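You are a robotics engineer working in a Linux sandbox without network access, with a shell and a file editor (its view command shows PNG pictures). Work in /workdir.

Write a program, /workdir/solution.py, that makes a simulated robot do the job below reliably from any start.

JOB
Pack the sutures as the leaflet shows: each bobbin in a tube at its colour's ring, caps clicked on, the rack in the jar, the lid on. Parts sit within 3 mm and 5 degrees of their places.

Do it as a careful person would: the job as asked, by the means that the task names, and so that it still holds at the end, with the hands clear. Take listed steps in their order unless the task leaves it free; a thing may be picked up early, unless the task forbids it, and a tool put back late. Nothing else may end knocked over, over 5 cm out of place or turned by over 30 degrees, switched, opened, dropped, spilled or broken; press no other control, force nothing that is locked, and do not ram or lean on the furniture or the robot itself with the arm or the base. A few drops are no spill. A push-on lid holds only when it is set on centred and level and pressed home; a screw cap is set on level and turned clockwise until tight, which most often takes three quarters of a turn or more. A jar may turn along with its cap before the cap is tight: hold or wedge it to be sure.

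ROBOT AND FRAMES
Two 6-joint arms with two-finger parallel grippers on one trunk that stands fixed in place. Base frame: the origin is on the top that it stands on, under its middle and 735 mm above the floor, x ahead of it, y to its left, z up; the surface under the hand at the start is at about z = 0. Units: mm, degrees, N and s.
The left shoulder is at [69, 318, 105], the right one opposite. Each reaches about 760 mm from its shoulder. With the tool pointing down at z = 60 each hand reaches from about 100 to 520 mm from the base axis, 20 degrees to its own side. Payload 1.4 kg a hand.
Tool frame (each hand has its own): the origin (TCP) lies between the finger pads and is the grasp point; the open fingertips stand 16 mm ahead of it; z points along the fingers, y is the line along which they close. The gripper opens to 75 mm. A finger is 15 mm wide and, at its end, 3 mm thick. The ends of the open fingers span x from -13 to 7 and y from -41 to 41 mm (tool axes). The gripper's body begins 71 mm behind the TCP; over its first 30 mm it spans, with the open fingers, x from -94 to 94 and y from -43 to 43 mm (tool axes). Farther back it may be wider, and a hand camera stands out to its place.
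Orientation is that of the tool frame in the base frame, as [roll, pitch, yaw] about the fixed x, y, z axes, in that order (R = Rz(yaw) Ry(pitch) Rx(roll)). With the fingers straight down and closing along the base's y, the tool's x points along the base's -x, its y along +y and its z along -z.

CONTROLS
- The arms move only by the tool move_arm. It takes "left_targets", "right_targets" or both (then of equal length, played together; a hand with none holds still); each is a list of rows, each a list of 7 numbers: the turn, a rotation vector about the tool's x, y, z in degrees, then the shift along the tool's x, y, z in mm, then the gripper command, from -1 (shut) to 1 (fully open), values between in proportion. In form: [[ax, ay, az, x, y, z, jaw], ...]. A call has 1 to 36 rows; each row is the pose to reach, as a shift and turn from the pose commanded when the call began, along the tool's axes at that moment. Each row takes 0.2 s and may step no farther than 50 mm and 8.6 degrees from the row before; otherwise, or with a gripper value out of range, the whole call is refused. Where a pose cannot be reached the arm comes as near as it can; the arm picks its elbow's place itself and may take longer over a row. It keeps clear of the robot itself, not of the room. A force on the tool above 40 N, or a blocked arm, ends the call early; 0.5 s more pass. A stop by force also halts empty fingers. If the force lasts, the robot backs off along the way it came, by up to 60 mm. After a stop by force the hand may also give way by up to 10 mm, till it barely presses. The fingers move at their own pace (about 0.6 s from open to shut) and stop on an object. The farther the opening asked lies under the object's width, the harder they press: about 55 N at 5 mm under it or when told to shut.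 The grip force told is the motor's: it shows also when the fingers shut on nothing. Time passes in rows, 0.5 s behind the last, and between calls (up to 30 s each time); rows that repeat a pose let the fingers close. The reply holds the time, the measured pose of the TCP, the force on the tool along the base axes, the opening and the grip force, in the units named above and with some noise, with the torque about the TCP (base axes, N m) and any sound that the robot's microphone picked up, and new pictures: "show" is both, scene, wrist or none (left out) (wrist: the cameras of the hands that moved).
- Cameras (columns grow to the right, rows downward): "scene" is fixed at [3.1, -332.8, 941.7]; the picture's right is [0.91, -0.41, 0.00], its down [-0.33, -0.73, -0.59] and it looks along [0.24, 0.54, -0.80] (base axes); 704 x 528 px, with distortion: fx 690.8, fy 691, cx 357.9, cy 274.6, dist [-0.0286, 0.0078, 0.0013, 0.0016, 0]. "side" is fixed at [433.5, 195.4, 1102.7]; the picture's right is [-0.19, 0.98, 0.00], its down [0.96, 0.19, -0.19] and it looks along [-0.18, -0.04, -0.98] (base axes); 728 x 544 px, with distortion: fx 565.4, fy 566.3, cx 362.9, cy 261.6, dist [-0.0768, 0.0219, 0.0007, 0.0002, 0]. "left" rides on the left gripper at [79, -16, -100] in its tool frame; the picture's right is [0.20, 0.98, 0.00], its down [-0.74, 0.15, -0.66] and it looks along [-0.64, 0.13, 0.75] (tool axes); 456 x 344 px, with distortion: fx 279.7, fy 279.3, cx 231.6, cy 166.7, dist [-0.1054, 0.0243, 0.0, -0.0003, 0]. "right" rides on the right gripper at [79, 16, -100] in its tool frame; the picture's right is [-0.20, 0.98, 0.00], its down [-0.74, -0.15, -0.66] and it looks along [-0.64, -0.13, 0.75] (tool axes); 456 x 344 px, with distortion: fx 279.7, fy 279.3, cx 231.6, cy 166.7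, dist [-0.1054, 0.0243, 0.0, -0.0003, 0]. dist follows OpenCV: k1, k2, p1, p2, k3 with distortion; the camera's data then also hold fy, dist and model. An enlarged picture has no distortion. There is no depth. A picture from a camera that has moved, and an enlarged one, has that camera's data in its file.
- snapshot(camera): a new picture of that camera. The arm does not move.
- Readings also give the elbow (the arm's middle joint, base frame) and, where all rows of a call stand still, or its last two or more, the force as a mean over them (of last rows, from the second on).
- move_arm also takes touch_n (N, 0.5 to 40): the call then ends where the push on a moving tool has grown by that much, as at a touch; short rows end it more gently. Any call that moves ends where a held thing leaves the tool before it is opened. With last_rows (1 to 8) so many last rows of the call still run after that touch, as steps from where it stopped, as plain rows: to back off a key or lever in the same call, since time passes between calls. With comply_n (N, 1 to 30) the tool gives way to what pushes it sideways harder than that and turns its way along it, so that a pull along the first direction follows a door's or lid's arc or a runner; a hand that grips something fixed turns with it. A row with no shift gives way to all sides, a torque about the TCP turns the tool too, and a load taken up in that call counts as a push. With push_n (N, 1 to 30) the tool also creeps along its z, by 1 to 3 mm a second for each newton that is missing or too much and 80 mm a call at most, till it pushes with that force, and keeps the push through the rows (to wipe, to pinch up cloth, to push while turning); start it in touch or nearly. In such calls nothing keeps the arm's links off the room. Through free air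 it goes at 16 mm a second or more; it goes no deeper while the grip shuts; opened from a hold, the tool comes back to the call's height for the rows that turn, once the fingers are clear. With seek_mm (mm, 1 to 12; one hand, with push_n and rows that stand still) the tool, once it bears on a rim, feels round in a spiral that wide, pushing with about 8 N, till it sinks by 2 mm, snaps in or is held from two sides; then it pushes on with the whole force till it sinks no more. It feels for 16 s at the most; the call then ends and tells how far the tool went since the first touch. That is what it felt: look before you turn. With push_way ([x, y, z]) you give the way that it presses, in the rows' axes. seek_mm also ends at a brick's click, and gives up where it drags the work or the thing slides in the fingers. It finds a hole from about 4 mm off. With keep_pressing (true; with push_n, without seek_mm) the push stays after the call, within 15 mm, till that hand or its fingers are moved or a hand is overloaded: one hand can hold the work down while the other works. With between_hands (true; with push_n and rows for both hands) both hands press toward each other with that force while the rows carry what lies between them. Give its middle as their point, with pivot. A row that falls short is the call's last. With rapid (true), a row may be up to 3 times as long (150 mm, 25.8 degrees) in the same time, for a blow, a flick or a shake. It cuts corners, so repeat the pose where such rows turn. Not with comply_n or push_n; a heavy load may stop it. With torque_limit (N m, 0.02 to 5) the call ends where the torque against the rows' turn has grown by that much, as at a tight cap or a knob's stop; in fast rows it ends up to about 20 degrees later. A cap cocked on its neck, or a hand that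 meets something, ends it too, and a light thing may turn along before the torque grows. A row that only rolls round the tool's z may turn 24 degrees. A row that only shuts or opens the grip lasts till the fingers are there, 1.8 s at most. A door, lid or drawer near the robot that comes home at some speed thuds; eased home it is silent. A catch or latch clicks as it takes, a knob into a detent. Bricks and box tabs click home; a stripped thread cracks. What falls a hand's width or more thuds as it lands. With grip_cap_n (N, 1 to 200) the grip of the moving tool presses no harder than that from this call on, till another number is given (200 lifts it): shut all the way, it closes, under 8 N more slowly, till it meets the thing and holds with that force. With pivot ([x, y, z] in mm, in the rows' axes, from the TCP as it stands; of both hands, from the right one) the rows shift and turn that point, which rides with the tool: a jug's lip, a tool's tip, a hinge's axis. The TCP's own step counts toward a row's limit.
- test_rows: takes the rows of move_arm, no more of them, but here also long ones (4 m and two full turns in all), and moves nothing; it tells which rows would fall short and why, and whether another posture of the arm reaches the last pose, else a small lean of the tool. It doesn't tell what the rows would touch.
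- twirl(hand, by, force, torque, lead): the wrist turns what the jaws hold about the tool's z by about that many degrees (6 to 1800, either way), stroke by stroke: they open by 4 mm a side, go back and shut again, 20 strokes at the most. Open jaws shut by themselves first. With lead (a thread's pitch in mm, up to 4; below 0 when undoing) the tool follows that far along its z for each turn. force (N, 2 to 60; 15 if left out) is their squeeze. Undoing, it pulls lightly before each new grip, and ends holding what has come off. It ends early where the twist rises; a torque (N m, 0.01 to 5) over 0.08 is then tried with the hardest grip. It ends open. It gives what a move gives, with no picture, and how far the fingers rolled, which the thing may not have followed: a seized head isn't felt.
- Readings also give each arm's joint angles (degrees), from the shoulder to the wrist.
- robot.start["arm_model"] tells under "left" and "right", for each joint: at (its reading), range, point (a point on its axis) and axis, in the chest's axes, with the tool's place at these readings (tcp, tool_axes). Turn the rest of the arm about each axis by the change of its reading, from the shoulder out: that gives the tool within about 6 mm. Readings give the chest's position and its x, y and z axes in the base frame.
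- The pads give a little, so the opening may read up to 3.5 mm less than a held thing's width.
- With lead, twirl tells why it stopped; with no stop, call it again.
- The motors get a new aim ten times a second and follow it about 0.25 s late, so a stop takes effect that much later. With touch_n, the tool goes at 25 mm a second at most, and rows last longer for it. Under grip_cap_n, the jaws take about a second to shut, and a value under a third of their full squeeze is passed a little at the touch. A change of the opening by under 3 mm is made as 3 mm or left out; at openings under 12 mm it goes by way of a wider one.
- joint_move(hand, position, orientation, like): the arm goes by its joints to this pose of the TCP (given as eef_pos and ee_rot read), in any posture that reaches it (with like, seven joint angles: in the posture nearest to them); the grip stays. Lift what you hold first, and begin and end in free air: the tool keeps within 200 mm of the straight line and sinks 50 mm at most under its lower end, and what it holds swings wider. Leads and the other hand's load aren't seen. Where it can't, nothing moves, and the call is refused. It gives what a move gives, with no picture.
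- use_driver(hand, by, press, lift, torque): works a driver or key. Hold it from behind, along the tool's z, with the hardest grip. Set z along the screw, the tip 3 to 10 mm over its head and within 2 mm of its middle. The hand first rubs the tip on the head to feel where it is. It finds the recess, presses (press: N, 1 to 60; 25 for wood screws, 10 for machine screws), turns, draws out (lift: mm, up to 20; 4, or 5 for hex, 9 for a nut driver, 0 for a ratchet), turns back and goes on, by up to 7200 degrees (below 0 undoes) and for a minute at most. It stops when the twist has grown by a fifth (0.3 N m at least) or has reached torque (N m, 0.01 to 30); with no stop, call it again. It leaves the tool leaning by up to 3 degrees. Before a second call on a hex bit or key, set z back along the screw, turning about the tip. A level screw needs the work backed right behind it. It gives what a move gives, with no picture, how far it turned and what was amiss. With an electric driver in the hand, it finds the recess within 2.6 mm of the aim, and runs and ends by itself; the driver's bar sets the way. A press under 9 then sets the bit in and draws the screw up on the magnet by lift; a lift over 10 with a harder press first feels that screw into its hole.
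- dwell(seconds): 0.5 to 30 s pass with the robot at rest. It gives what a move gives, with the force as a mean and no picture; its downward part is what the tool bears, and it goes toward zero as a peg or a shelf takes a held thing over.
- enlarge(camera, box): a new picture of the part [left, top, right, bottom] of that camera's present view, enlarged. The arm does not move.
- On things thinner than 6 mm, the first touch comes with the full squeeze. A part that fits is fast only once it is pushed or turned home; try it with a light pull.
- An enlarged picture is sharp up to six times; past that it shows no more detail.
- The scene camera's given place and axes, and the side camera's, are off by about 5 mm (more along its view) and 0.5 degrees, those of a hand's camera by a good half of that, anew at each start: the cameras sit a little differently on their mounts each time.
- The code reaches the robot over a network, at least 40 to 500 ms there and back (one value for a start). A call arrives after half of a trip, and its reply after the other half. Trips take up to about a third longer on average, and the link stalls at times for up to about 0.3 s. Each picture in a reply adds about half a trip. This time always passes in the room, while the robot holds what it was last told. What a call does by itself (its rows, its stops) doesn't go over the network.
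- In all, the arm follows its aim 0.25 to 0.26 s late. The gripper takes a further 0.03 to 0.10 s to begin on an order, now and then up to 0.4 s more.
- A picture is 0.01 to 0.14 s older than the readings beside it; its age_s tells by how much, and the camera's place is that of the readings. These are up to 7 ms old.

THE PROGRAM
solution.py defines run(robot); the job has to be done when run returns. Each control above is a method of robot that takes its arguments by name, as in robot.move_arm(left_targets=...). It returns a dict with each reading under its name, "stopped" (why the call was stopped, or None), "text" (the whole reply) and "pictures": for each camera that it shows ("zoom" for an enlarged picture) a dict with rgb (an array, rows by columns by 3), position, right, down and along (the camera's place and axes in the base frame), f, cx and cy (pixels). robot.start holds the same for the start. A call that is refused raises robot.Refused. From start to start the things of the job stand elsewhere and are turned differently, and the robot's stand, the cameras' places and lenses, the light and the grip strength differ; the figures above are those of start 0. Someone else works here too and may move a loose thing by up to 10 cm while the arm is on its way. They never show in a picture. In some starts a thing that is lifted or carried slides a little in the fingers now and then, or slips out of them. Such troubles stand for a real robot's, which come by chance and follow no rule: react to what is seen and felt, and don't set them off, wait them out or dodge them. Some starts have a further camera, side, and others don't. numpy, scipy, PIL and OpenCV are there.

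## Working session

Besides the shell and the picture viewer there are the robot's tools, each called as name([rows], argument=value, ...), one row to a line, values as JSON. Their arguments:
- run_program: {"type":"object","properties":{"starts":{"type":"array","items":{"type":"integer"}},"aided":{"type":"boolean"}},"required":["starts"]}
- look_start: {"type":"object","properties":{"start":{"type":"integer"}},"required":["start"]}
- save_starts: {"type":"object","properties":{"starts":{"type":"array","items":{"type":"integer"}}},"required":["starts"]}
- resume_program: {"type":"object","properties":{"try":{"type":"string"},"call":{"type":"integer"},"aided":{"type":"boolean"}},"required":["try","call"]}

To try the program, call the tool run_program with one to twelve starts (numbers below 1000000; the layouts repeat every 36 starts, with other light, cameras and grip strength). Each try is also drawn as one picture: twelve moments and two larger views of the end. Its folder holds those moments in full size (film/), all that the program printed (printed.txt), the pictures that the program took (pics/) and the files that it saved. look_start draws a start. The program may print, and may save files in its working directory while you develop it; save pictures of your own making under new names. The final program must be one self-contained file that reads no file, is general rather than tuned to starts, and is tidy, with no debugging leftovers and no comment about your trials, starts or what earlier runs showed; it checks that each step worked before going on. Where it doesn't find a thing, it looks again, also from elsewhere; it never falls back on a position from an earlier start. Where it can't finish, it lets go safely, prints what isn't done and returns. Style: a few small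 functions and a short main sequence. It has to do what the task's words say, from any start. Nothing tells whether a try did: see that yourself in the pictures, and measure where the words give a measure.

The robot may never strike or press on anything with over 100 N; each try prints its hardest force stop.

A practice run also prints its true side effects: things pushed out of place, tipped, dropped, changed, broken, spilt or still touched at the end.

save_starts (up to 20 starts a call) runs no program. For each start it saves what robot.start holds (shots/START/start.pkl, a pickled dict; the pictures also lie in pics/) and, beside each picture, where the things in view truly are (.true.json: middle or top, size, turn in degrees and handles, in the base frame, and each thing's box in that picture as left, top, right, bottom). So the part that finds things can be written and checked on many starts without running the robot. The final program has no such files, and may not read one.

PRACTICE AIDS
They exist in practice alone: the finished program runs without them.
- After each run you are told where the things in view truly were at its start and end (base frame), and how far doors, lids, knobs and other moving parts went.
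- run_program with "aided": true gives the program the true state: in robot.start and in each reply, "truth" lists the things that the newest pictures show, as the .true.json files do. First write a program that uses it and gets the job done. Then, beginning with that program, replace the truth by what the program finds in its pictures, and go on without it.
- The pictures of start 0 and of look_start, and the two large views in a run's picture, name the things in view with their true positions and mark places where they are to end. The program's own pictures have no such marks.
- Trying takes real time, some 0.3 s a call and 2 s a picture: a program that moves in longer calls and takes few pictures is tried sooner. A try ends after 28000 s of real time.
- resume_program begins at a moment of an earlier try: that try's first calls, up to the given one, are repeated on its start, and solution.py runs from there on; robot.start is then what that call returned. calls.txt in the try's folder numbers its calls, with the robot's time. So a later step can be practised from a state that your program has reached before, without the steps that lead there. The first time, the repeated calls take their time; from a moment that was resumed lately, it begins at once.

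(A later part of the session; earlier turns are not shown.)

```bash
cd /workdir && cat src/e_plan.py; cat dev/debug.py; cat build.sh; cat dev/x6.py
```

```text
# ---------------------------------------------------------------- choosing how to hold the hand

PINCH = shift(-1, 0, 11)        # between the pads, near their tips
AZIMUTHS, TILTS = np.arange(-180, 180, 10), np.arange(-15, 71, 5)
HANDS = leaning(AZIMUTHS, TILTS[:, None]) @ inv(PINCH)


def strain(margin, scale):
    return np.where(margin > 0, np.exp(-np.maximum(margin, 0) / scale), np.inf)


def hand_room(poses, opening, posts):
    spheres = hand_spheres(opening)
    return clearance(transform(poses, spheres[:, :3]), spheres[:, 3], posts)


def hand_costs(arm, posts, shape, pinch, rise, opening, watched):
    """A cost for each tilt and azimuth of a hand that lifts a shape from a pinch and sees a watched point."""
    poses = shift(*pinch) @ HANDS @ shift(*shape.aside)
    stroke = np.stack([poses, shift(z=rise) @ poses])
    askew = np.angle(polar(AZIMUTHS) / (complex(*pinch[:2]) - flat(arm.base)), deg=True)
    cost = (strain(arm.leeway(stroke).min(0) - 1.5, 4) + strain(arm.elbow_room(stroke).min(0), 10)
            + ((TILTS[:, None] - 20) / 50) ** 2 + (askew / 150) ** 2)
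    able = cost < np.inf
    posts = posts[abs(posts[:, 0] - complex(*pinch[:2])) - posts[:, 1].real < 220]
    cost[able] += 3 * strain(hand_room(poses[able], opening, posts) - 1.5, 2)
    # Higher up, the arm may have to draw the hand in, over what stands near it.
    way = arm.reached(shift(z=np.arange(4, 100, 6))[:, None] @ stroke[1][able]) - poses[able]
    for below, radius in ((shape.grip, shape.span), (6, opening / 2 + 4)):
        points = pinch + way[..., None, :3, 3] - [0, 0, below]
        cost[able] += strain(clearance(points, 0, posts + [0, radius, 0]).min(0) - 1, 2)
    cameras = stroke[1][able] @ arm.mount
    sight = watched + (cameras[:, None, :3, 3] - watched) * np.linspace(0.05, 0.7, 30)[:, None]
    screens = posts[posts[:, 2].real > watched[2] + 10] + [0, 9, 0]
    _, up, ahead = transform(inv(cameras), watched[None])[:, 0].T
    cost[able] += strain(clearance(sight, 0, screens) + 3, 3) + strain(up / ahead + 0.54, 0.03)
    return cost




# ================================================================ debugging wrapper (dev only)
import pickle, time, traceback, os
np.set_printoptions(precision=2, suppress=True, linewidth=200)
LOG = open('log.txt', 'w', buffering=1)
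STATE = dict(n=0, clock=0, truth={}, fits=[], shots={})
def log(*a): print(f"[{STATE['n']:3d} {STATE['clock']:6.1f}]", *a, file=LOG)
class Spy:
    def __init__(self, robot): self._r = robot
    def __getattr__(self, name):
        f = getattr(self._r, name)
        if name not in ('move_arm', 'enlarge', 'test_rows', 'dwell', 'snapshot', 'joint_move'): return f
        def call(**kw):
            r = f(**kw); STATE['n'] += 1; STATE['clock'] = r.get('clock', STATE['clock'])
            if r.get('truth'): STATE['truth'] = r['truth']
            for t in r.get('truth') or []:
                if t['name'] in ('tube rack', 'soaking jar', 'steel lid'):
                    old = STATE.setdefault('last', {}).get(t['name'])
                    if old and norm(np.subtract(old['centre'], t['centre'])) > 3: log('TRUTH MOVED', t['name'], old['centre'], '->', t['centre'], 'yaw', old.get('yaw'), t.get('yaw'), 'tilt', t.get('tilt'))
                    if not old or norm(np.subtract(old['centre'], t['centre'])) > 3: STATE['last'][t['name']] = t
            if name == 'enlarge':
                r['pictures']['zoom']['id'] = STATE['n']; STATE['shots'][STATE['n']] = dict(r['pictures']['zoom'], truth=r.get('truth'), rgb=cv2.imencode('.png', r['pictures']['zoom']['rgb'])[1])
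            if name == 'move_arm':
                h = 'left' if 'left_targets' in kw else 'right'; rows = kw[h + '_targets']
                extra = {k: v for k, v in r.items() if not k.startswith(('left', 'right', 'chest')) and k not in ('pictures', 'text', 'clock', 'truth', 'stops so far') and not k.startswith('stopped in') and v}
                log(f"   {h[0]} {len(rows):2d}rows last{np.array(rows[-1])[3:]} pos{np.array(r[h+'_eef_pos'])} F{np.array(r[h+'_force'])} open {r[h+'_opening']} gf {r[h+'_gripper_force']}",
                    {k: v for k, v in kw.items() if 'targets' not in k} or '', extra or '')
            return r
        return call
def wrap(owner, name, after):
    f = getattr(owner, name) if owner else globals()[name]
    def g(*a, **k):
        try: r = f(*a, **k)
        except Trouble as e:
            log(name, 'TROUBLE', e); raise
        after(r, *a, **k); return r
    setattr(owner, name, g) if owner else globals().__setitem__(name, g)
def after_fit(r, pic, shape, start, spread, pivot=np.eye(4), widths=None):
    name = getattr(shape, 'name', 'fingers')
    STATE['fits'].append(dict(id=pic.shot.get('id'), camera=pic.camera, name=name, hidden=getattr(shape, 'hidden', 0), start=start, spread=spread, pivot=pivot, pose=r[0], share=r[1]))
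    tr = ''
    T = [t for t in (STATE['shots'].get(pic.shot.get('id'), {}).get('truth') or []) if t['name'].endswith(name.split()[-1]) and 'block' not in name]
    if T and pic.camera[2, 3] != 0:
        c = (r[0] @ shift(z=shape.top / 2))[:3, 3]; t = min(T, key=lambda t: norm(c - t['centre']))
        if name != 'cap' or norm(c - t['centre']) < 20: tr = f"TRUTH-fit{np.round(t['centre'] - c, 1)} tilt {t.get('tilt')}"
    log(f" fit {name} pic{pic.shot.get('id')} share {r[1]:.2f} at{r[0][:3,3].round(1)} lean{np.degrees(r[0][:2,2]).round(1)} moved{to_motion(inv(start@pivot)@r[0]@pivot).round(1)}", tr)
wrap(Picture, 'fit', after_fit)
wrap(Picture, '__init__', lambda r, pic, shot, camera: STATE.setdefault('cams', {}).__setitem__(shot.get('id'), camera))
wrap(None, 'solve_errors', lambda r, arm, views: log(' errors', len(views), 'rack', r[0][:2, 3], 'worst', round(r[1], 1), 'offsets', arm.offsets))
_sightings = sightings
def sightings(pictures, shape, grid, taken=()):
    found = list(_sightings(pictures, shape, grid, taken))
    if not (shape is RACK and grid.size < 20000): log(' sightings', shape.name, 'pics', [p.shot.get('id') for p in pictures][:3], len(pictures), ' '.join(f'{m:.2f}@{flat(p):.0f}' for m, p in found))
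    return iter(found)
_run = run
def run(robot):
    t0 = time.time()
    try: _run(Spy(robot))
    except Exception: log(traceback.format_exc()); print(traceback.format_exc().splitlines()[-1][-200:])
    log('done; real', round(time.time() - t0), 'cpu', round(time.process_time()))
    pickle.dump(STATE, open('state.pkl', 'wb'))
#!/bin/bash
# usage: build.sh [extra files appended after the program]
cd /workdir; cat src/[a-z]_*.py "$@" > solution.py; python -c "import ast;ast.parse(open('/workdir/solution.py').read())"; wc -l solution.py
from fake import *
job=make(14);tab=job.table;arm=job.both[1]
e=np.zeros(18);e[:6]=[0.03,0.36,-0.16,-0.65,-0.21,-2.58];arm.assume(e)
(rack,),(jar,)=tab.all(RACK),tab.all(JAR)
for s in (place_tubes,): s(job)
rack.pose=standing(373.6-121.3j,0,-91);rack.shape=FULL_RACK
for x in (716,718,719.8,722):
    jar.pose=standing(x-307.2j,1.5)
    c=taking_costs(arm,tab,jar);print(x,c.min(1))
    sh=replace(JAR,posts=((0,0,0),));c=hand_costs(arm,tab.posts(jar)[:2],sh,jar.at(JAR.grip),HOVER,JAR.width+12,jar.at(JAR.top));print('   free',c.min(1))
    try: m=plan_relay([arm],tab,rack,jar);print(m.cost,flat(m.holder.pose))
    except Trouble as t: print(t)
```

```bash
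cd /workdir && cat src/a_base.py src/d_arm.py
```

```text
"""Packs the sutures: tubes into the rack, bobbins by ring colour, caps on, rack into the jar, lid on.

Lengths are in mm and angles in degrees. Poses are 4 x 4 matrices; points of the table plane and of
pictures are complex numbers.
"""
from contextlib import suppress
from dataclasses import dataclass, replace
from itertools import chain, product
from operator import attrgetter, itemgetter

import cv2
import numpy as np
from numpy.linalg import inv, norm
from scipy.ndimage import maximum_filter
from scipy.optimize import least_squares, linear_sum_assignment
from scipy.spatial import Delaunay
from scipy.spatial.transform import Rotation


class Trouble(Exception):
    """A step has not worked."""


class NoView(Trouble):
    """A hand's camera cannot be brought to see a spot."""


class Stuck(Trouble):
    """A part does not go into its holder."""


class Missing(Trouble):
    """A thing is not where it was last seen."""

    def __init__(self, thing):
        super().__init__("the %s is not where it was" % thing.shape.name)
        self.thing = thing


# ---------------------------------------------------------------- geometry

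def shift(x=0.0, y=0.0, z=0.0):
    pose = np.tile(np.eye(4), np.broadcast(x, y, z).shape + (1, 1))
    pose[..., 0, 3], pose[..., 1, 3], pose[..., 2, 3] = x, y, z
    return pose


def spin(axis, angle):
    i, j = (axis + 1) % 3, (axis + 2) % 3
    pose = np.tile(np.eye(4), np.shape(angle) + (1, 1))
    pose[..., i, i] = pose[..., j, j] = np.cos(np.radians(angle))
    pose[..., j, i] = np.sin(np.radians(angle))
    pose[..., i, j] = -pose[..., j, i]
    return pose


def to_pose(motion):
    """The pose of a shift and a rotation vector."""
    pose = shift(*motion[:3])
    pose[:3, :3] = cv2.Rodrigues(np.radians(motion[3:]))[0]
    return pose


def to_motion(pose):
    return np.concatenate([pose[..., :3, 3], Rotation.from_matrix(pose[..., :3, :3]).as_rotvec(degrees=True)], -1)


def displaced(pose, motion):
    """The pose shifted, and turned about its own origin, in the outer frame's axes."""
    origin = shift(*pose[:3, 3])
    return origin @ to_pose(motion) @ inv(origin) @ pose


def transform(pose, points):
    return points @ np.swapaxes(pose[..., :3, :3], -1, -2) + pose[..., None, :3, 3]


def polar(angle):
    return np.exp(1j * np.radians(angle))


def flat(pose):
    return pose[..., 0, 3] + 1j * pose[..., 1, 3]


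def space(spots, z):
    return np.stack(np.broadcast_arrays(np.real(spots), np.imag(spots), z), -1)


def standing(spot, z=0.0, yaw=0.0):
    return shift(np.real(spot), np.imag(spot), z) @ spin(2, yaw)


def heading(pose):
    return np.angle(pose[..., 0, 0] + 1j * pose[..., 1, 0], deg=True)


def leaning(azimuth, tilt):
    """A hand whose fingers point down and lean toward the azimuth, with its camera behind them."""
    return spin(2, azimuth) @ spin(1, 180 - np.asarray(tilt))


# ---------------------------------------------------------------- the arm's links

LINKS = ((2, (20, 0, 0)), (1, (0, 0, 264)), (1, (-60, 0, 245)), (1, (0, 0, 74)), (0, (0, 0, 0)), (2, (44, 0, 166.3)))
LOWEST = np.array([-140, -85, 24, -88, -88, -118])
HIGHEST = np.array([140, 115, 170, 88, 88, 118])
HOME = np.array([0, 25, 80, 75, 0, 0])


def forward(joints):
    pose = np.eye(4)
    for (axis, link), angle in zip(LINKS, np.moveaxis(joints, -1, 0)):
        pose = pose @ spin(axis, angle) @ shift(*link)
    return pose


def inverse(pose, stretch=516):
    """The joint angles for a tool pose, which is drawn in level where it lies beyond the arm's stretch."""
    wrist = pose[..., :3, 3] - pose[..., :3, :3] @ LINKS[5][1]
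    swing = np.degrees(np.arctan2(wrist[..., 1], wrist[..., 0]))
    hand = spin(2, -swing) @ pose
    pitch = np.arctan2(-hand[..., 0, 2], -hand[..., 2, 2]) + np.pi
    line = wrist[..., 2] + 1j * (np.hypot(wrist[..., 0], wrist[..., 1]) - 20) - 74 * np.exp(1j * pitch)
    line = line.real + 1j * np.minimum(line.imag, np.sqrt(np.maximum(stretch ** 2 - line.real ** 2, 0)))
    upper, fore = 264, 245 - 60j
    bend = np.arccos(np.clip((abs(line) ** 2 - upper ** 2 - abs(fore) ** 2) / (2 * upper * abs(fore)), -1, 1))
    shoulder = np.angle(line / (upper + abs(fore) * np.exp(1j * bend)))
    elbow = bend - np.angle(fore)
    return np.degrees(np.stack([np.radians(swing), shoulder, elbow, pitch - shoulder - elbow,
                                np.arcsin(np.clip(-hand[..., 1, 2], -1, 1)),
                                np.arctan2(hand[..., 1, 0], hand[..., 1, 1])], -1))


def hand_spheres(opening):
    """Spheres (x, y, z, radius) in the tool frame that outline the fingers, the hand and its camera."""
    z = np.r_[16:-56:-4.0]
    back = np.interp(-z, [-16, 40, 53], [-5, -55, -88])
    thickness = np.interp(-z, [-16, 10, 50], [3, 7, 27])
    fingers = [np.c_[x + 0 * z, side * (opening / 2 + out) + 0 * z, z, 0 * z]
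               for x in np.linspace(7, back, 5) for side in (1, -1) for out in (0, thickness)]
    body = [(x, y, -82, 22) for x in (0, -38, -75) for y in (-30, 30)] + [(-44, 0, z, 42) for z in (-120, -170)]
    return np.vstack(fingers + body + [(20, 0, -115, 16), (50, 0, -112, 20), (82, 8, -104, 24), (82, -8, -104, 24)])


def clearance(points, radii, posts):
    """How far groups of spheres stay from upright cylinders (spot, radius, top)."""
    spots, heights = points[..., 0] + 1j * points[..., 1], points[..., 2]
    least = np.full(spots.shape, 1e3)
    for spot, radius, top in posts:
        least = np.minimum(least, np.maximum(abs(spots - spot) - radius.real, heights - top.real))
    return (least - radii).min(-1)


# ---------------------------------------------------------------- moving

OPEN = 75.0
FREE_FORCE = 5.0        # what the joints' friction may show as a force in free air
SAFE_HEIGHT = 155.0     # over everything on the table
STRETCH = 513.7         # of the arm, with its elbow just short of its limit
ERROR_SPREAD = np.array([0.7, 0.5, 0.5, 3, 2, 2.5] + [2, 2, 1, 0.15, 0.4, 0.01] + [0.7, 0.4, 0.7, 0.35, 0.35, 0.35])


def enlarge(robot, camera, target=None, half=0.0, pose=None):
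    """An undistorted picture of the whole view, or of what lies within half of a target."""
    lens = robot.start["pictures"][camera]
    size = np.array(lens["rgb"].shape[1::-1])
    box = np.r_[0, 0, size]
    if target is not None:
        local = inv(pose) @ np.r_[target, 1]
        ray = local[:2] / max(local[2], 1)
        middle = lens["f"] * ray * (1 + lens["dist"][0] * min(1, ray @ ray)) + [lens["cx"], lens["cy"]]
        extent = size * np.clip(lens["f"] * half / max(local[2], 1) / size[1], 1 / 12, 1 / 2)
        middle = np.clip(middle, extent, size - extent)
        box = np.r_[middle - extent, middle + extent]
    return robot.enlarge(camera=camera, box=[float(edge) for edge in box])["pictures"]["zoom"]


class Arm:
    """One arm, commanded in true poses: a model of its joint and camera errors corrects the readings."""

    def __init__(self, robot, hand):
        self.robot, self.hand = robot, hand
        self.side = 1 if hand == "left" else -1
        self.base = shift(60, 300 * self.side, 105)
        self.jaw, self.load, self.heard = OPEN, None, ""
        self.read(robot.start)
        self.aim = self.reading
        self.told_mount = inv(self.reading) @ camera_pose(robot.start["pictures"][hand])
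        self.finger_mount = self.told_mount
        self.assume(np.zeros(len(ERROR_SPREAD)))

    def assume(self, errors):
        """Take these joint offsets, this error of the base (as seen at home) and this of the camera."""
        self.offsets = errors[:6]
        told, true = (shift(*forward(HOME + offsets)[:3, 3]) for offsets in (0, self.offsets))
        self.frame = self.base @ told @ to_pose(errors[6:12] + [0, 0, 0, 0, -0.7, 0]) @ inv(true)
        self.mount = to_pose(errors[12:]) @ self.finger_mount

    def read(self, reply):
        self.reading = shift(*reply[self.hand + "_eef_pos"])
        self.reading[:3, :3] = Rotation.from_euler("xyz", reply[self.hand + "_ee_rot"], degrees=True).as_matrix()
        self.opening = reply[self.hand + "_opening"]
        self.force = np.array(reply[self.hand + "_force"])
        self.heard += reply.get("heard") or ""

    def true(self, reading):
        return self.frame @ forward(inverse(inv(self.base) @ reading) + self.offsets)

    @property
    def pose(self):
        return self.true(self.reading)

    @property
    def ceiling(self):
        """The height of the tool at which it and its load pass over everything."""
        return SAFE_HEIGHT + 11 + (self.load.shape.grip if self.load else 5)

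    @property
    def tilt(self):
        """The hand's tilt at which its load stands upright."""
        return np.degrees(np.arctan2(-self.load.local[0, 2], -self.load.local[2, 2]))

    @property
    def bulky(self):
        return bool(self.load) and self.load.shape.span > 20

    def joints(self, poses, stretch=516):
        return inverse(inv(self.frame) @ poses, stretch) - self.offsets

    def reached(self, poses):
        return self.frame @ forward(self.joints(poses, STRETCH) + self.offsets)

    def leeway(self, poses):
        """How far the joints stay from their limits."""
        joints = self.joints(poses)
        return np.minimum(joints - LOWEST, HIGHEST - joints).min(-1)

    def elbow_room(self, poses):
        """How far the camera, the hand and the fingertips stay from the arm's own foot and upper arm."""
        spheres = np.array([(79, -20 * self.side, -123, 23), (-15, 25, -59, 46), (-15, -25, -59, 46), (0, 0, 0, 15)])
        swing, shoulder = np.moveaxis(self.joints(poses), -1, 0)[:2]
        gaps = []
        for link, low, high, radius in ((self.frame, -105, 26, 45),
                                        (self.frame @ spin(2, swing) @ shift(20) @ spin(1, shoulder), 0, 264, 42)):
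            points = transform(inv(link) @ poses, spheres[:, :3])
            gaps.append(norm(points - space(0, np.clip(points[..., 2], low, high)), axis=-1) - radius - spheres[:, 3])
        return np.minimum(*gaps).min(-1)

    def look(self, target=None, half=0.0):
        shot = enlarge(self.robot, self.hand, target, half, self.pose @ self.mount)
        self.reading = camera_pose(shot) @ inv(self.told_mount)
        return Picture(shot, self.pose @ self.mount)

    def line(self, start, end, count=30):
        motion = to_motion(inv(start) @ end)
        poses = np.array([start @ to_pose(share * motion) for share in np.linspace(0, 1, count)])
        return np.clip(self.joints(poses, STRETCH), LOWEST + 1, HIGHEST - 1)

    def play(self, legs, step, **options):
        """Follow legs of joint angles, in eased runs that each fit into a call and end at rest."""
        poses = []
        for leg in legs:
            leg = self.base @ forward(leg)
            motions = to_motion(inv(leg[:-1]) @ leg[1:])
            effort = np.r_[0, np.cumsum(np.maximum(norm(motions[:, :3], axis=1) / step, norm(motions[:, 3:], axis=1) / 7))]
            starts, length = np.linspace(0, effort[-1], int(effort[-1] / 21) + 1, endpoint=False, retstep=True)
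            eased = length * np.r_[np.sin(np.linspace(0, np.pi / 2, int(1.6 * length) + 2)[1:]) ** 2, 1]
            for start in starts:
                if len(poses) + len(eased) > 36:
                    self.follow(np.array(poses), **options)
                    poses = []
                places = np.minimum(np.interp(start + eased, effort, np.arange(len(leg))), len(motions) - 1e-6)
                poses += [leg[int(place)] @ to_pose(place % 1 * motions[int(place)]) for place in places]
        self.follow(np.array(poses), **options)

    def follow(self, poses, **options):
        """Send one call of rows, and keep track of the pose that the motors aim at."""
        motions = to_motion(inv(self.aim) @ poses)
        rows = [[*motion[3:], *motion[:3], 2 * self.jaw / OPEN - 1] for motion in motions.tolist()]
        try:
            reply = self.robot.move_arm(**{self.hand + "_targets": rows}, **options)
        except self.robot.Refused as refusal:
            raise Trouble(refusal) from refusal
        self.read(reply)
        if reply["stopped"]:
            self.aim = self.reading
            raise Trouble(reply["stopped"])
        lag = to_motion(inv(poses[-1]) @ self.reading)
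        trust = 0 if norm(self.force) > FREE_FORCE else 1 if norm(lag[:3]) > 3 else 0.3
        self.aim = poses[-1] @ to_pose(trust * lag)

    def glide(self, goal, step=12, **options):
        self.play([self.line(self.true(self.aim), goal)], step, **options)

    def settle(self, goal, tolerance=1.2):
        """Go straight to a pose, and again while the joints' friction leaves it short."""
        for _ in range(3):
            self.glide(goal, 5 if self.bulky else 12)
            if norm((self.pose - goal)[:3, 3]) < tolerance or norm(self.force) > FREE_FORCE:
                break

    def travel(self, goal):
        """Go up, over and down."""
        up, down = (self.line(end, shift(z=max(0, self.ceiling - end[2, 3])) @ end) for end in (self.true(self.aim), goal))
        self.play([up, np.linspace(up[-1], down[-1], 40), down[::-1]], 20 if self.bulky else 30 if self.load else 40)

    def set_jaw(self, opening, **options):
        self.jaw = opening
        self.follow(self.aim[None], **options)

    def park(self):
        """Fold the arm up where it points, then swing it outward."""
        folded = [np.array([swing, -25, 110, 80, 0, 0]) for swing in (self.joints(self.pose)[0], 60 * self.side)]
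        for joints in folded:
            self.travel(self.frame @ forward(joints + self.offsets))
```

```bash
cd /workdir && cat src/b_shapes.py src/f_find.py
```

```text
# ---------------------------------------------------------------- the things

WHOLE, NEAR, FAR = (-180, 180), (-80, 80), (100, 260)
HOLES = 31.5 * polar(60 * np.arange(6))
ROW = 40 * (np.arange(6) - 2.5) + 0j
GRID = 52 * np.add.outer([-1, 0, 1], [-0.5j, 0.5j]).ravel()


@dataclass(frozen=True, eq=False)
class Shape:
    """A thing's form, described from the middle of its foot."""
    name: str
    posts: tuple            # upright cylinders (spot, radius, top) that hold all of it
    rings: tuple = ()       # circular edges: (spot, radius, height, arc as seen from the camera)
    walls: tuple = ()       # round walls: (radius, from height, to height)
    width: float = 0.0      # between the fingers
    grip: float = 0.0       # height at which it is pinched
    lines: tuple = ()       # straight edges: (from, to, number of points)
    hidden: float = 0.0     # height up to which a holder hides it
    hides: float = -np.inf  # height up to which it hides what it holds
    aside: tuple = (0, 0, 0)    # of the pinch from its axis, along the tool's axes

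    @property
    def top(self):
        return max([top for _, _, top in self.posts] + [z for _, _, z, _ in self.rings])

    @property
    def span(self):
        return max(abs(spot) + radius for spot, radius, _ in self.posts)

    def outline(self, eye):
        """Points on the edges that an eye at this place sees, and the edges' directions."""
        view = complex(eye[0], eye[1])
        points, directions = [], []
        for spot, radius, z, (first, last) in self.rings:
            count = int(np.clip(radius * 4, 24, 90) * (last - first) / 360)
            around = polar(np.angle(view - spot, deg=True) + np.linspace(first, last, count))
            points.append(space(spot + radius * around, z))
            directions.append(space(1j * around, 0))
        for radius, low, high in self.walls:
            z = np.linspace(low, high, int(np.clip((high - low) / 1.5, 4, 30)))
            z = z[z > self.hidden]
            for side in (1, -1):
                angle = np.angle(view) + side * np.arccos(min(1, radius / abs(view)))
                points.append(space(radius * np.exp(1j * angle), z))
                directions.append(space(0 * z, 1))
        for first, last, count in self.lines:
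            points.append(np.linspace(first, last, count))
            directions.append(np.tile(np.subtract(last, first) / norm(np.subtract(last, first)), (count, 1)))
        points, directions = np.vstack(points), np.vstack(directions)
        return points[points[:, 2] >= self.hidden], directions[points[:, 2] >= self.hidden]


def rings_at(spots, rings):
    return tuple((spot, *ring[1:]) for spot in spots for ring in rings)


def block(name, top, bore):
    return Shape(name, tuple((spot, 31, top) for spot in ROW), rings_at(ROW, [(0, bore, top, WHOLE)]), hides=top,
                 lines=[((-118, side, top), (118, side, top), 60) for side in (-22.5, 22.5)]
                 + [((end, -20, top), (end, 20, top), 12) for end in (-120, 120)])


TUBE = Shape("tube", ((0, 8.5, 72),),
             ((0, 8.6, 72, WHOLE), (0, 6.7, 72, WHOLE), (0, 8.4, 1, NEAR), (0, 6.6, 3.5, WHOLE)),
             ((8.4, 3, 70), (6.6, 6, 66)), 17, 61)
BOBBIN = Shape("bobbin", ((0, 6, 60),), ((0, 4.6, 60, WHOLE), (0, 6, 58.5, WHOLE), (0, 6, 1.2, NEAR)),
               ((6, 2, 7), (5.67, 11, 48), (6, 52, 57)), 12, 50)
CAP = Shape("cap", ((0, 11.2, 16),), ((0, 10.3, 16, WHOLE), (0, 11.25, 14.85, WHOLE), (0, 11.2, 0, NEAR)),
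            ((11.2, 1, 12),), 22.4, 11.5)
RING = Shape("ring", (), ((0, 14.55, 40, WHOLE), (0, 10.4, 40, WHOLE)), hides=40)
KNOB = ((0, 6, 118, WHOLE), (0, 8, 115.9, WHOLE), (0, 8, 100, NEAR))
RACK = Shape("rack", ((0, 47, 40), (0, 8, 118)), rings_at(HOLES, RING.rings) + KNOB + ((0, 47, 40, WHOLE),),
             ((8, 102, 115), (3.95, 45, 90)), 16, 109)
FULL_RACK = replace(RACK, name="full rack", walls=((8, 102, 115), (3.95, 80, 96)),
                    rings=rings_at(HOLES, [(0, 10.3, 82, WHOLE), (0, 14.55, 40, NEAR)]) + 2 * KNOB + ((0, 47, 40, NEAR),))
LID = Shape("lid", ((0, 55, 11), (0, 11, 38)), ((0, 55, 11, WHOLE), (0, 8, 38, WHOLE)), ((11, 23, 34),), 22, 28)
JAR = Shape("jar", tuple((54 * polar(angle), 4, 134) for angle in range(0, 360, 8)),
            ((0, 53, 134, WHOLE), (0, 50.3, 134, WHOLE), (0, 50, 5, WHOLE)),
            ((52.9, 10, 125), (50, 10, 125)), 3.5, 127, aside=(-5, 51, 8))
TUBE_BLOCK, BOBBIN_BLOCK = block("block of tubes", 28, 9.6), block("block of bobbins", 26, 7.1)
TRAY = Shape("tray of caps", tuple((1.15 * spot, 42, 4) for spot in GRID))
SPOT = Shape("spot", ())
FINGERS = Shape("open fingers", (), hidden=-np.inf, lines=[
    (np.multiply(first, [1, side, 1]), np.multiply(last, [1, side, 1]), count) for side in (1, -1)
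    for first, last, count in (((6.2, 40.67, 13), (6.2, 43.7, -4), 12), ((6.35, 44.45, -10), (6.3, 49.25, -22), 10),
                               ((-8, 37.2, 11.5), (-28.3, 38, -11), 14), ((6.9, 38.5, 14.4), (6.9, 39.7, 14.4), 3))])

# The share of its outline that shows a thing to be where it is looked for.
LEAST_SHARES = {TUBE: 0.3, BOBBIN: 0.35, CAP: 0.42, RACK: 0.34, FULL_RACK: 0.34, LID: 0.45, JAR: 0.28,
                TUBE_BLOCK: 0.45, BOBBIN_BLOCK: 0.38}


@dataclass(frozen=True)
class Sign:
    """How a thing is known from afar: by a mark in each of its slots."""
    mark: Shape
    z: float
    slots: np.ndarray
    period: float           # of its symmetry
    least: float            # match that shows it to be there


MIDDLE = np.zeros(1)
SIGNS = {
    RACK: Sign(RING, 0, HOLES, 60, 0.5),
    BOBBIN_BLOCK: Sign(replace(BOBBIN, rings=((0, 6, 58.5, FAR), (0, 7, 21, NEAR)), hidden=20), 5, ROW, 180, 0.6),
    TRAY: Sign(CAP, 4, GRID, 180, 0.45),
    FULL_RACK: Sign(replace(CAP, rings=CAP.rings[1:2], walls=()), 66, HOLES, 60, 0.45),
    CAP: Sign(CAP, 2, MIDDLE, 1, 0.55),
    LID: Sign(LID, 0, MIDDLE, 1, 0.5),
    TUBE_BLOCK: Sign(replace(TUBE, rings=((0, 8.5, 72, WHOLE), (0, 9.6, 23, WHOLE)), walls=((8.4, 35, 70),)), 5, ROW, 180, 0.45),
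    JAR: Sign(JAR, 0, MIDDLE, 1, 0.35),
}


class Thing:
    """A shape at a place. It moves with what it is on: the table, another thing or a hand."""

    def __init__(self, shape, on, local):
        self.shape, self.on, self.local = shape, on, local
        self.level = local[2, 3]        # the height at which it is known to stand
        self.credit = 0.0               # added to the share of its outline, once it has proved hard to see
        self.puts = 0                   # how often it has been set down
        self.colour = self.home = None

    @property
    def pose(self):
        return self.on.pose @ self.local

    @pose.setter
    def pose(self, pose):
        self.local = inv(self.on.pose) @ pose

    @property
    def holders(self):
        """What it is on, and what that is on, down to the table or the hand."""
        return [self.on] + self.on.holders if isinstance(self.on, Thing) else []

    @property
    def root(self):
        """The loose thing that it is a part of."""
        return self.on.root if self.holders and self.on.shape not in (TRAY, JAR) else self

    @property
    def showing(self):
        """Its shape without what its holders hide."""
        sunk = [holder.shape.hides - (inv(holder.pose) @ self.pose)[2, 3] for holder in self.holders]
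        return replace(self.shape, hidden=max([0, *sunk]))

    def at(self, z):
        return (self.pose @ shift(z=z))[:3, 3]

    def distance(self, spots):
        return abs(flat(self.pose) - spots)

    def leave_for(self, arm):
        self.home = Thing(SPOT, self.on, self.local)
        self.home.level = self.level
        self.local, self.on = inv(arm.pose) @ self.pose, arm

    def go_home(self):
        self.on, self.local, self.level = self.home.on, self.home.local, self.home.level


class Table:
    """All that is known to stand on the table."""
    pose = np.eye(4)

    def __init__(self):
        self.things = []

    def add(self, shape, on, local):
        self.things.append(Thing(shape, on, local))
        return self.things[-1]

    def all(self, *shapes):
        return [thing for thing in self.things if thing.shape in shapes]

    def posts(self, without=None):
        posts = [(0, 1e4, 0), (0, 60, 900)]     # the table top and the robot's trunk
        for thing in self.things:
            if without not in (thing, *thing.holders):
                pose = thing.pose
                posts += [(flat(pose @ standing(spot)), radius, pose[2, 3] + top)
                          for spot, radius, top in thing.shape.posts]
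        return np.array(posts)


# ---------------------------------------------------------------- finding the things

STANDING = (3, 3, 2, 0.5, 0.5, 1.5)
IN_HOLDER = (0.7, 0.7, 0.4, 0.7, 0.7, 0.01)
# Where in a picture a target may lie, and at what cost. A load hides the first.
RAYS = np.array([(0, -0.3, 1, 0), (0.55, -0.35, 1, 100), (-0.55, -0.35, 1, 100), (0.6, -0.5, 1, 150), (-0.6, -0.5, 1, 150)])


def viewpoints(arm, table, target, reach):
    """Poses well over the things, within reach of the arm's base, from which it sees a target; best first."""
    distances = np.arange(160, 800, 20)
    rays, off_centre = RAYS[bool(arm.load):, :3], RAYS[bool(arm.load):, 3]
    tilts = np.array([[arm.tilt]]) if arm.bulky else TILTS[:, None]
    aims = transform(arm.mount, np.multiply.outer(distances, rays))
    poses = shift(*target) @ leaning(AZIMUTHS, tilts) @ shift(*np.moveaxis(-aims, -1, 0))[:, :, None, None]
    out = flat(poses) - flat(arm.base)
    askew = abs(np.angle(out / (complex(*target[:2]) - flat(arm.base)), deg=True))
    good = (abs(poses[..., 2, 3] - 260) < 140) & (abs(out) < reach) & (out.real > 50) & (askew < 75)
    if arm.load:
        good &= poses[..., 2, 3] > arm.ceiling
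    good[good] = (arm.leeway(poses[good]) > 4) & (arm.elbow_room(poses[good]) > 15)
    good[good] = hand_room(poses[good], OPEN, table.posts(arm.load)) > 18
    if not good.any():
        raise NoView("the %s hand has no view of a spot" % arm.hand)
    cost = abs(tilts - 10) + abs(distances[:, None, None, None] - 280) / 12 + askew / 4 + off_centre[:, None, None]
    order = np.argsort(cost[good])
    return poses[good][order][cost[good][order] < cost[good].min() + 50]


def view(arm, table, target, half, reach=260):
    arm.travel(viewpoints(arm, table, target, reach)[0])
    return arm.look(target, half)


def tiles(arm, middle, radius):
    """Spots around an arm whose views together cover a circle."""
    rings = ((160, 40), (260, 33), (400, 25), (600, 18))
    spots = sorted(((bearing, out) for out, step in rings for bearing in np.linspace(-100, 100, 200 // step + 1)))
    spots = np.array([flat(arm.base) + out * polar(bearing) for bearing, out in spots])
    return spots[abs(spots - middle) < radius + 60]


def sweep(arm, table, middle, radius):
    pictures = []
    for spot in tiles(arm, middle, radius):
        with suppress(Trouble):
            pictures.append(view(arm, table, space(spot, 40), 160))
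    return pictures


def align_block(shape, pose, pictures):
    """A row of marks also matches one slot further on; the block's own outline tells where it begins."""
    near = space(square(0, 5, 0.7).ravel(), 0)
    poses = pose @ standing(np.array([-1, 0, 1]) * (ROW[1] - ROW[0]))
    return max(poses, key=lambda one: sum(picture.match(shape, one, near).max() for picture in pictures))


def find(arm, table, shape, pictures, grid, itself=None):
    """The pose of the likeliest thing of this shape in the pictures that a second look bears out."""
    sign, taken = SIGNS[shape], table.posts(itself)
    taken = taken[taken[:, 2].real > 9]
    for _, guess in sightings(pictures, shape, grid, taken):
        with suppress(Trouble):
            closer = [view(arm, table, space(flat(guess @ standing(spot)), sign.z + sign.mark.top / 2), 110)
                      for spot in sign.slots[len(sign.slots) // 6::3]]
            match, pose = next(sightings(closer, shape, square(flat(guess), shape.span + 30, 1.0), taken))
            if shape.lines:
                pose = align_block(shape, pose, closer)
                match = (match + max(picture.locate(shape, pose, 4, STANDING)[1] for picture in closer)) / 2
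            if match > sign.least:
                return pose
    raise Trouble("the %s is not to be seen" % shape.name)


def search(arm, table, thing):
    """Find a thing that has been moved: first near where it was, then all around."""
    spot, period = flat(thing.pose), SIGNS[thing.shape].period
    for radius in (0, 150, 450):
        with suppress(Trouble):
            pictures = sweep(arm, table, spot, radius) if radius else [view(arm, table, thing.at(30), 300)]
            pose = find(arm, table, thing.shape, pictures, square(spot, radius + 150 + thing.shape.span, 1.5), thing)
            turn = (heading(pose) - heading(thing.pose) + period / 2) % period - period / 2
            thing.pose = standing(flat(pose), thing.level, heading(thing.pose) + turn)
            return
    raise Trouble("the %s is not to be seen" % thing.shape.name)


def see(picture, thing, reach=12):
    """Correct a thing's pose from a picture: first that of its root, then its own."""
    if thing.root is thing:
        guess, spread = standing(flat(thing.pose), (thing.pose[2, 3] + thing.level) / 2, heading(thing.pose)), STANDING
    else:
        see(picture, thing.root, reach)
        guess, spread, reach = thing.pose, IN_HOLDER, 1.5
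    pose, share = picture.locate(thing.showing, guess, reach, spread)
    if share + thing.credit < LEAST_SHARES[thing.shape] + DOUBT * thing.distance(flat(pose)):
        raise Missing(thing)
    thing.pose = pose


def close_up(arm, thing):
    shape = thing.showing
    half = max(1.3 * shape.span, (shape.top - shape.hidden) / 2, 0 if thing.root is thing else 32) + 10
    return arm.look(thing.at((shape.hidden + shape.top) / 2), half)


def watch(arm, thing, reach=12):
    """Look at a thing from where the hand is."""
    see(close_up(arm, thing), thing, reach)


def visit(arm, table, thing):
    """Go and look at a thing, and search for its root if that has been moved. Returns the picture."""
    for _ in range(3):
        picture = view(arm, table, thing.at(0.7 * thing.shape.top), min(thing.root.shape.span, 60) + 35, 400)
        with suppress(Missing):
            see(picture, thing.root, 25)
            return picture
        search(arm, table, thing.root)
    raise Missing(thing.root)


# ---------------------------------------------------------------- learning an arm's errors

def fit_fingers(arm):
    """Find where the hand's camera sits, from its view of the open fingers."""
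    arm.set_jaw(OPEN)
    picture = Picture(enlarge(arm.robot, arm.hand), arm.told_mount)
    shifts = np.array(list(product(np.arange(-10, 10.1, 0.8), repeat=3)))
    start = shift(*shifts[picture.match(FINGERS, np.eye(4), shifts).argmax()])
    fingers, _ = picture.fit(FINGERS, start, [3, 3, 3, 0.01, 0.01, 0.01])
    arm.finger_mount = inv(fingers) @ arm.told_mount
    arm.assume(np.zeros(len(ERROR_SPREAD)))


def sight_rack(arm, spot, half):
    """The rack's pose in the frame of a camera that may be some degrees off its reading, or None."""
    picture = arm.look(space(spot, 40), half)
    grid, camera, guesses = square(spot, half, 2.0), picture.camera, []
    for lean in product((-6, -3, 0, 3, 6), repeat=2):
        picture.camera = displaced(camera, [0, 0, 0, *lean, 0])
        match, pose = next(sightings([picture], RACK, grid))
        guesses.append((match, inv(picture.camera) @ pose))
    picture.camera, (_, pose) = np.eye(4), max(guesses, key=itemgetter(0))
    for _ in range(2):
        pose, share = picture.fit(RACK, pose, [9, 9, 9, 3, 3, 3], shift(z=40), (5, 4, 3, 2, 1.5, 1, 1))
    return pose if share > 0.55 else None


def solve_errors(arm, views):
    """Fit the arm's errors to its views of the rack. Returns the rack's pose and the worst misfit."""
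    def racks():
        return np.array([arm.true(reading) @ arm.mount @ seen for reading, seen in views]) @ shift(z=40)

    def misfit(unknowns):
        arm.assume(unknowns[3:] * ERROR_SPREAD)
        off = to_motion(inv(standing(complex(*unknowns[:2]), 40, unknowns[2])) @ racks())
        off[:, 5] = (off[:, 5] + 30) % 60 - 30
        return np.r_[(off / np.repeat([0.6, 0.12], 3)).ravel(), unknowns[3:]]

    first = racks()[0]
    start = np.r_[first[:2, 3], heading(first), 0 * ERROR_SPREAD]
    best = least_squares(misfit, start).x
    return standing(complex(*best[:2]), 0, best[2]), abs(misfit(best)).max()


def calibrate(arm, table, rack):
    """Learn the arm's errors, and the rack's pose, from eight views of the rack that agree."""
    views, visited, misses = [], [], 0
    while len(views) < 8:
        spot = flat(rack.pose)
        poses = viewpoints(arm, table, space(spot, 40), np.clip(abs(spot - flat(arm.base)), 260, 380 if views else 260))
        poses = poses[:2 * len(poses) // 3 + 1]
        joints = arm.joints(poses)
        novelty = np.min([norm(joints - other, axis=1) for other in visited[-7:] or [joints]], axis=0)
        arm.travel(poses[novelty.argmax()])
        visited.append(joints[novelty.argmax()])
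        seen = sight_rack(arm, spot, 75 if len(views) > 1 and not misses else 130)
        misses = misses + 1 if seen is None else 0
        if misses > (2 if views else 0) or len(visited) > 30:
            raise Trouble("the rack is not to be seen")
        if not misses:
            views.append((arm.reading, seen))
            rack.pose, worst = solve_errors(arm, views)
            if worst > 6 and len(views) > 1:
                del views[:-1]
                rack.pose, _ = solve_errors(arm, views)


def nearest(arms, spot):
    return min(arms, key=lambda arm: abs(flat(arm.base) - spot))


def rack_guesses(robot, arms):
    """Where the rack may be: as the fixed cameras see it, then all around the arms."""
    for camera in sorted({"scene", "side"} & set(robot.start["pictures"]), reverse=True):
        shot = enlarge(robot, camera)
        match, pose = next(sightings([Picture(shot, camera_pose(shot))], RACK, square(400, 600, 2.0)))
        if match > 0.4:
            yield flat(pose)
    for arm in arms:
        yield from tiles(arm, flat(arm.base) + 200, 250)


def meet_rack(robot, arms, table, rack, known=()):
    """Find the rack and calibrate on it the nearest of these arms, which is returned."""
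    for spot in chain(known, rack_guesses(robot, arms)):
        arm, rack.pose = nearest(arms, spot), standing(spot)
        with suppress(Trouble):
            calibrate(arm, table, rack)
            return arm
        arm.park()
    raise Trouble("the rack is not to be seen")
```

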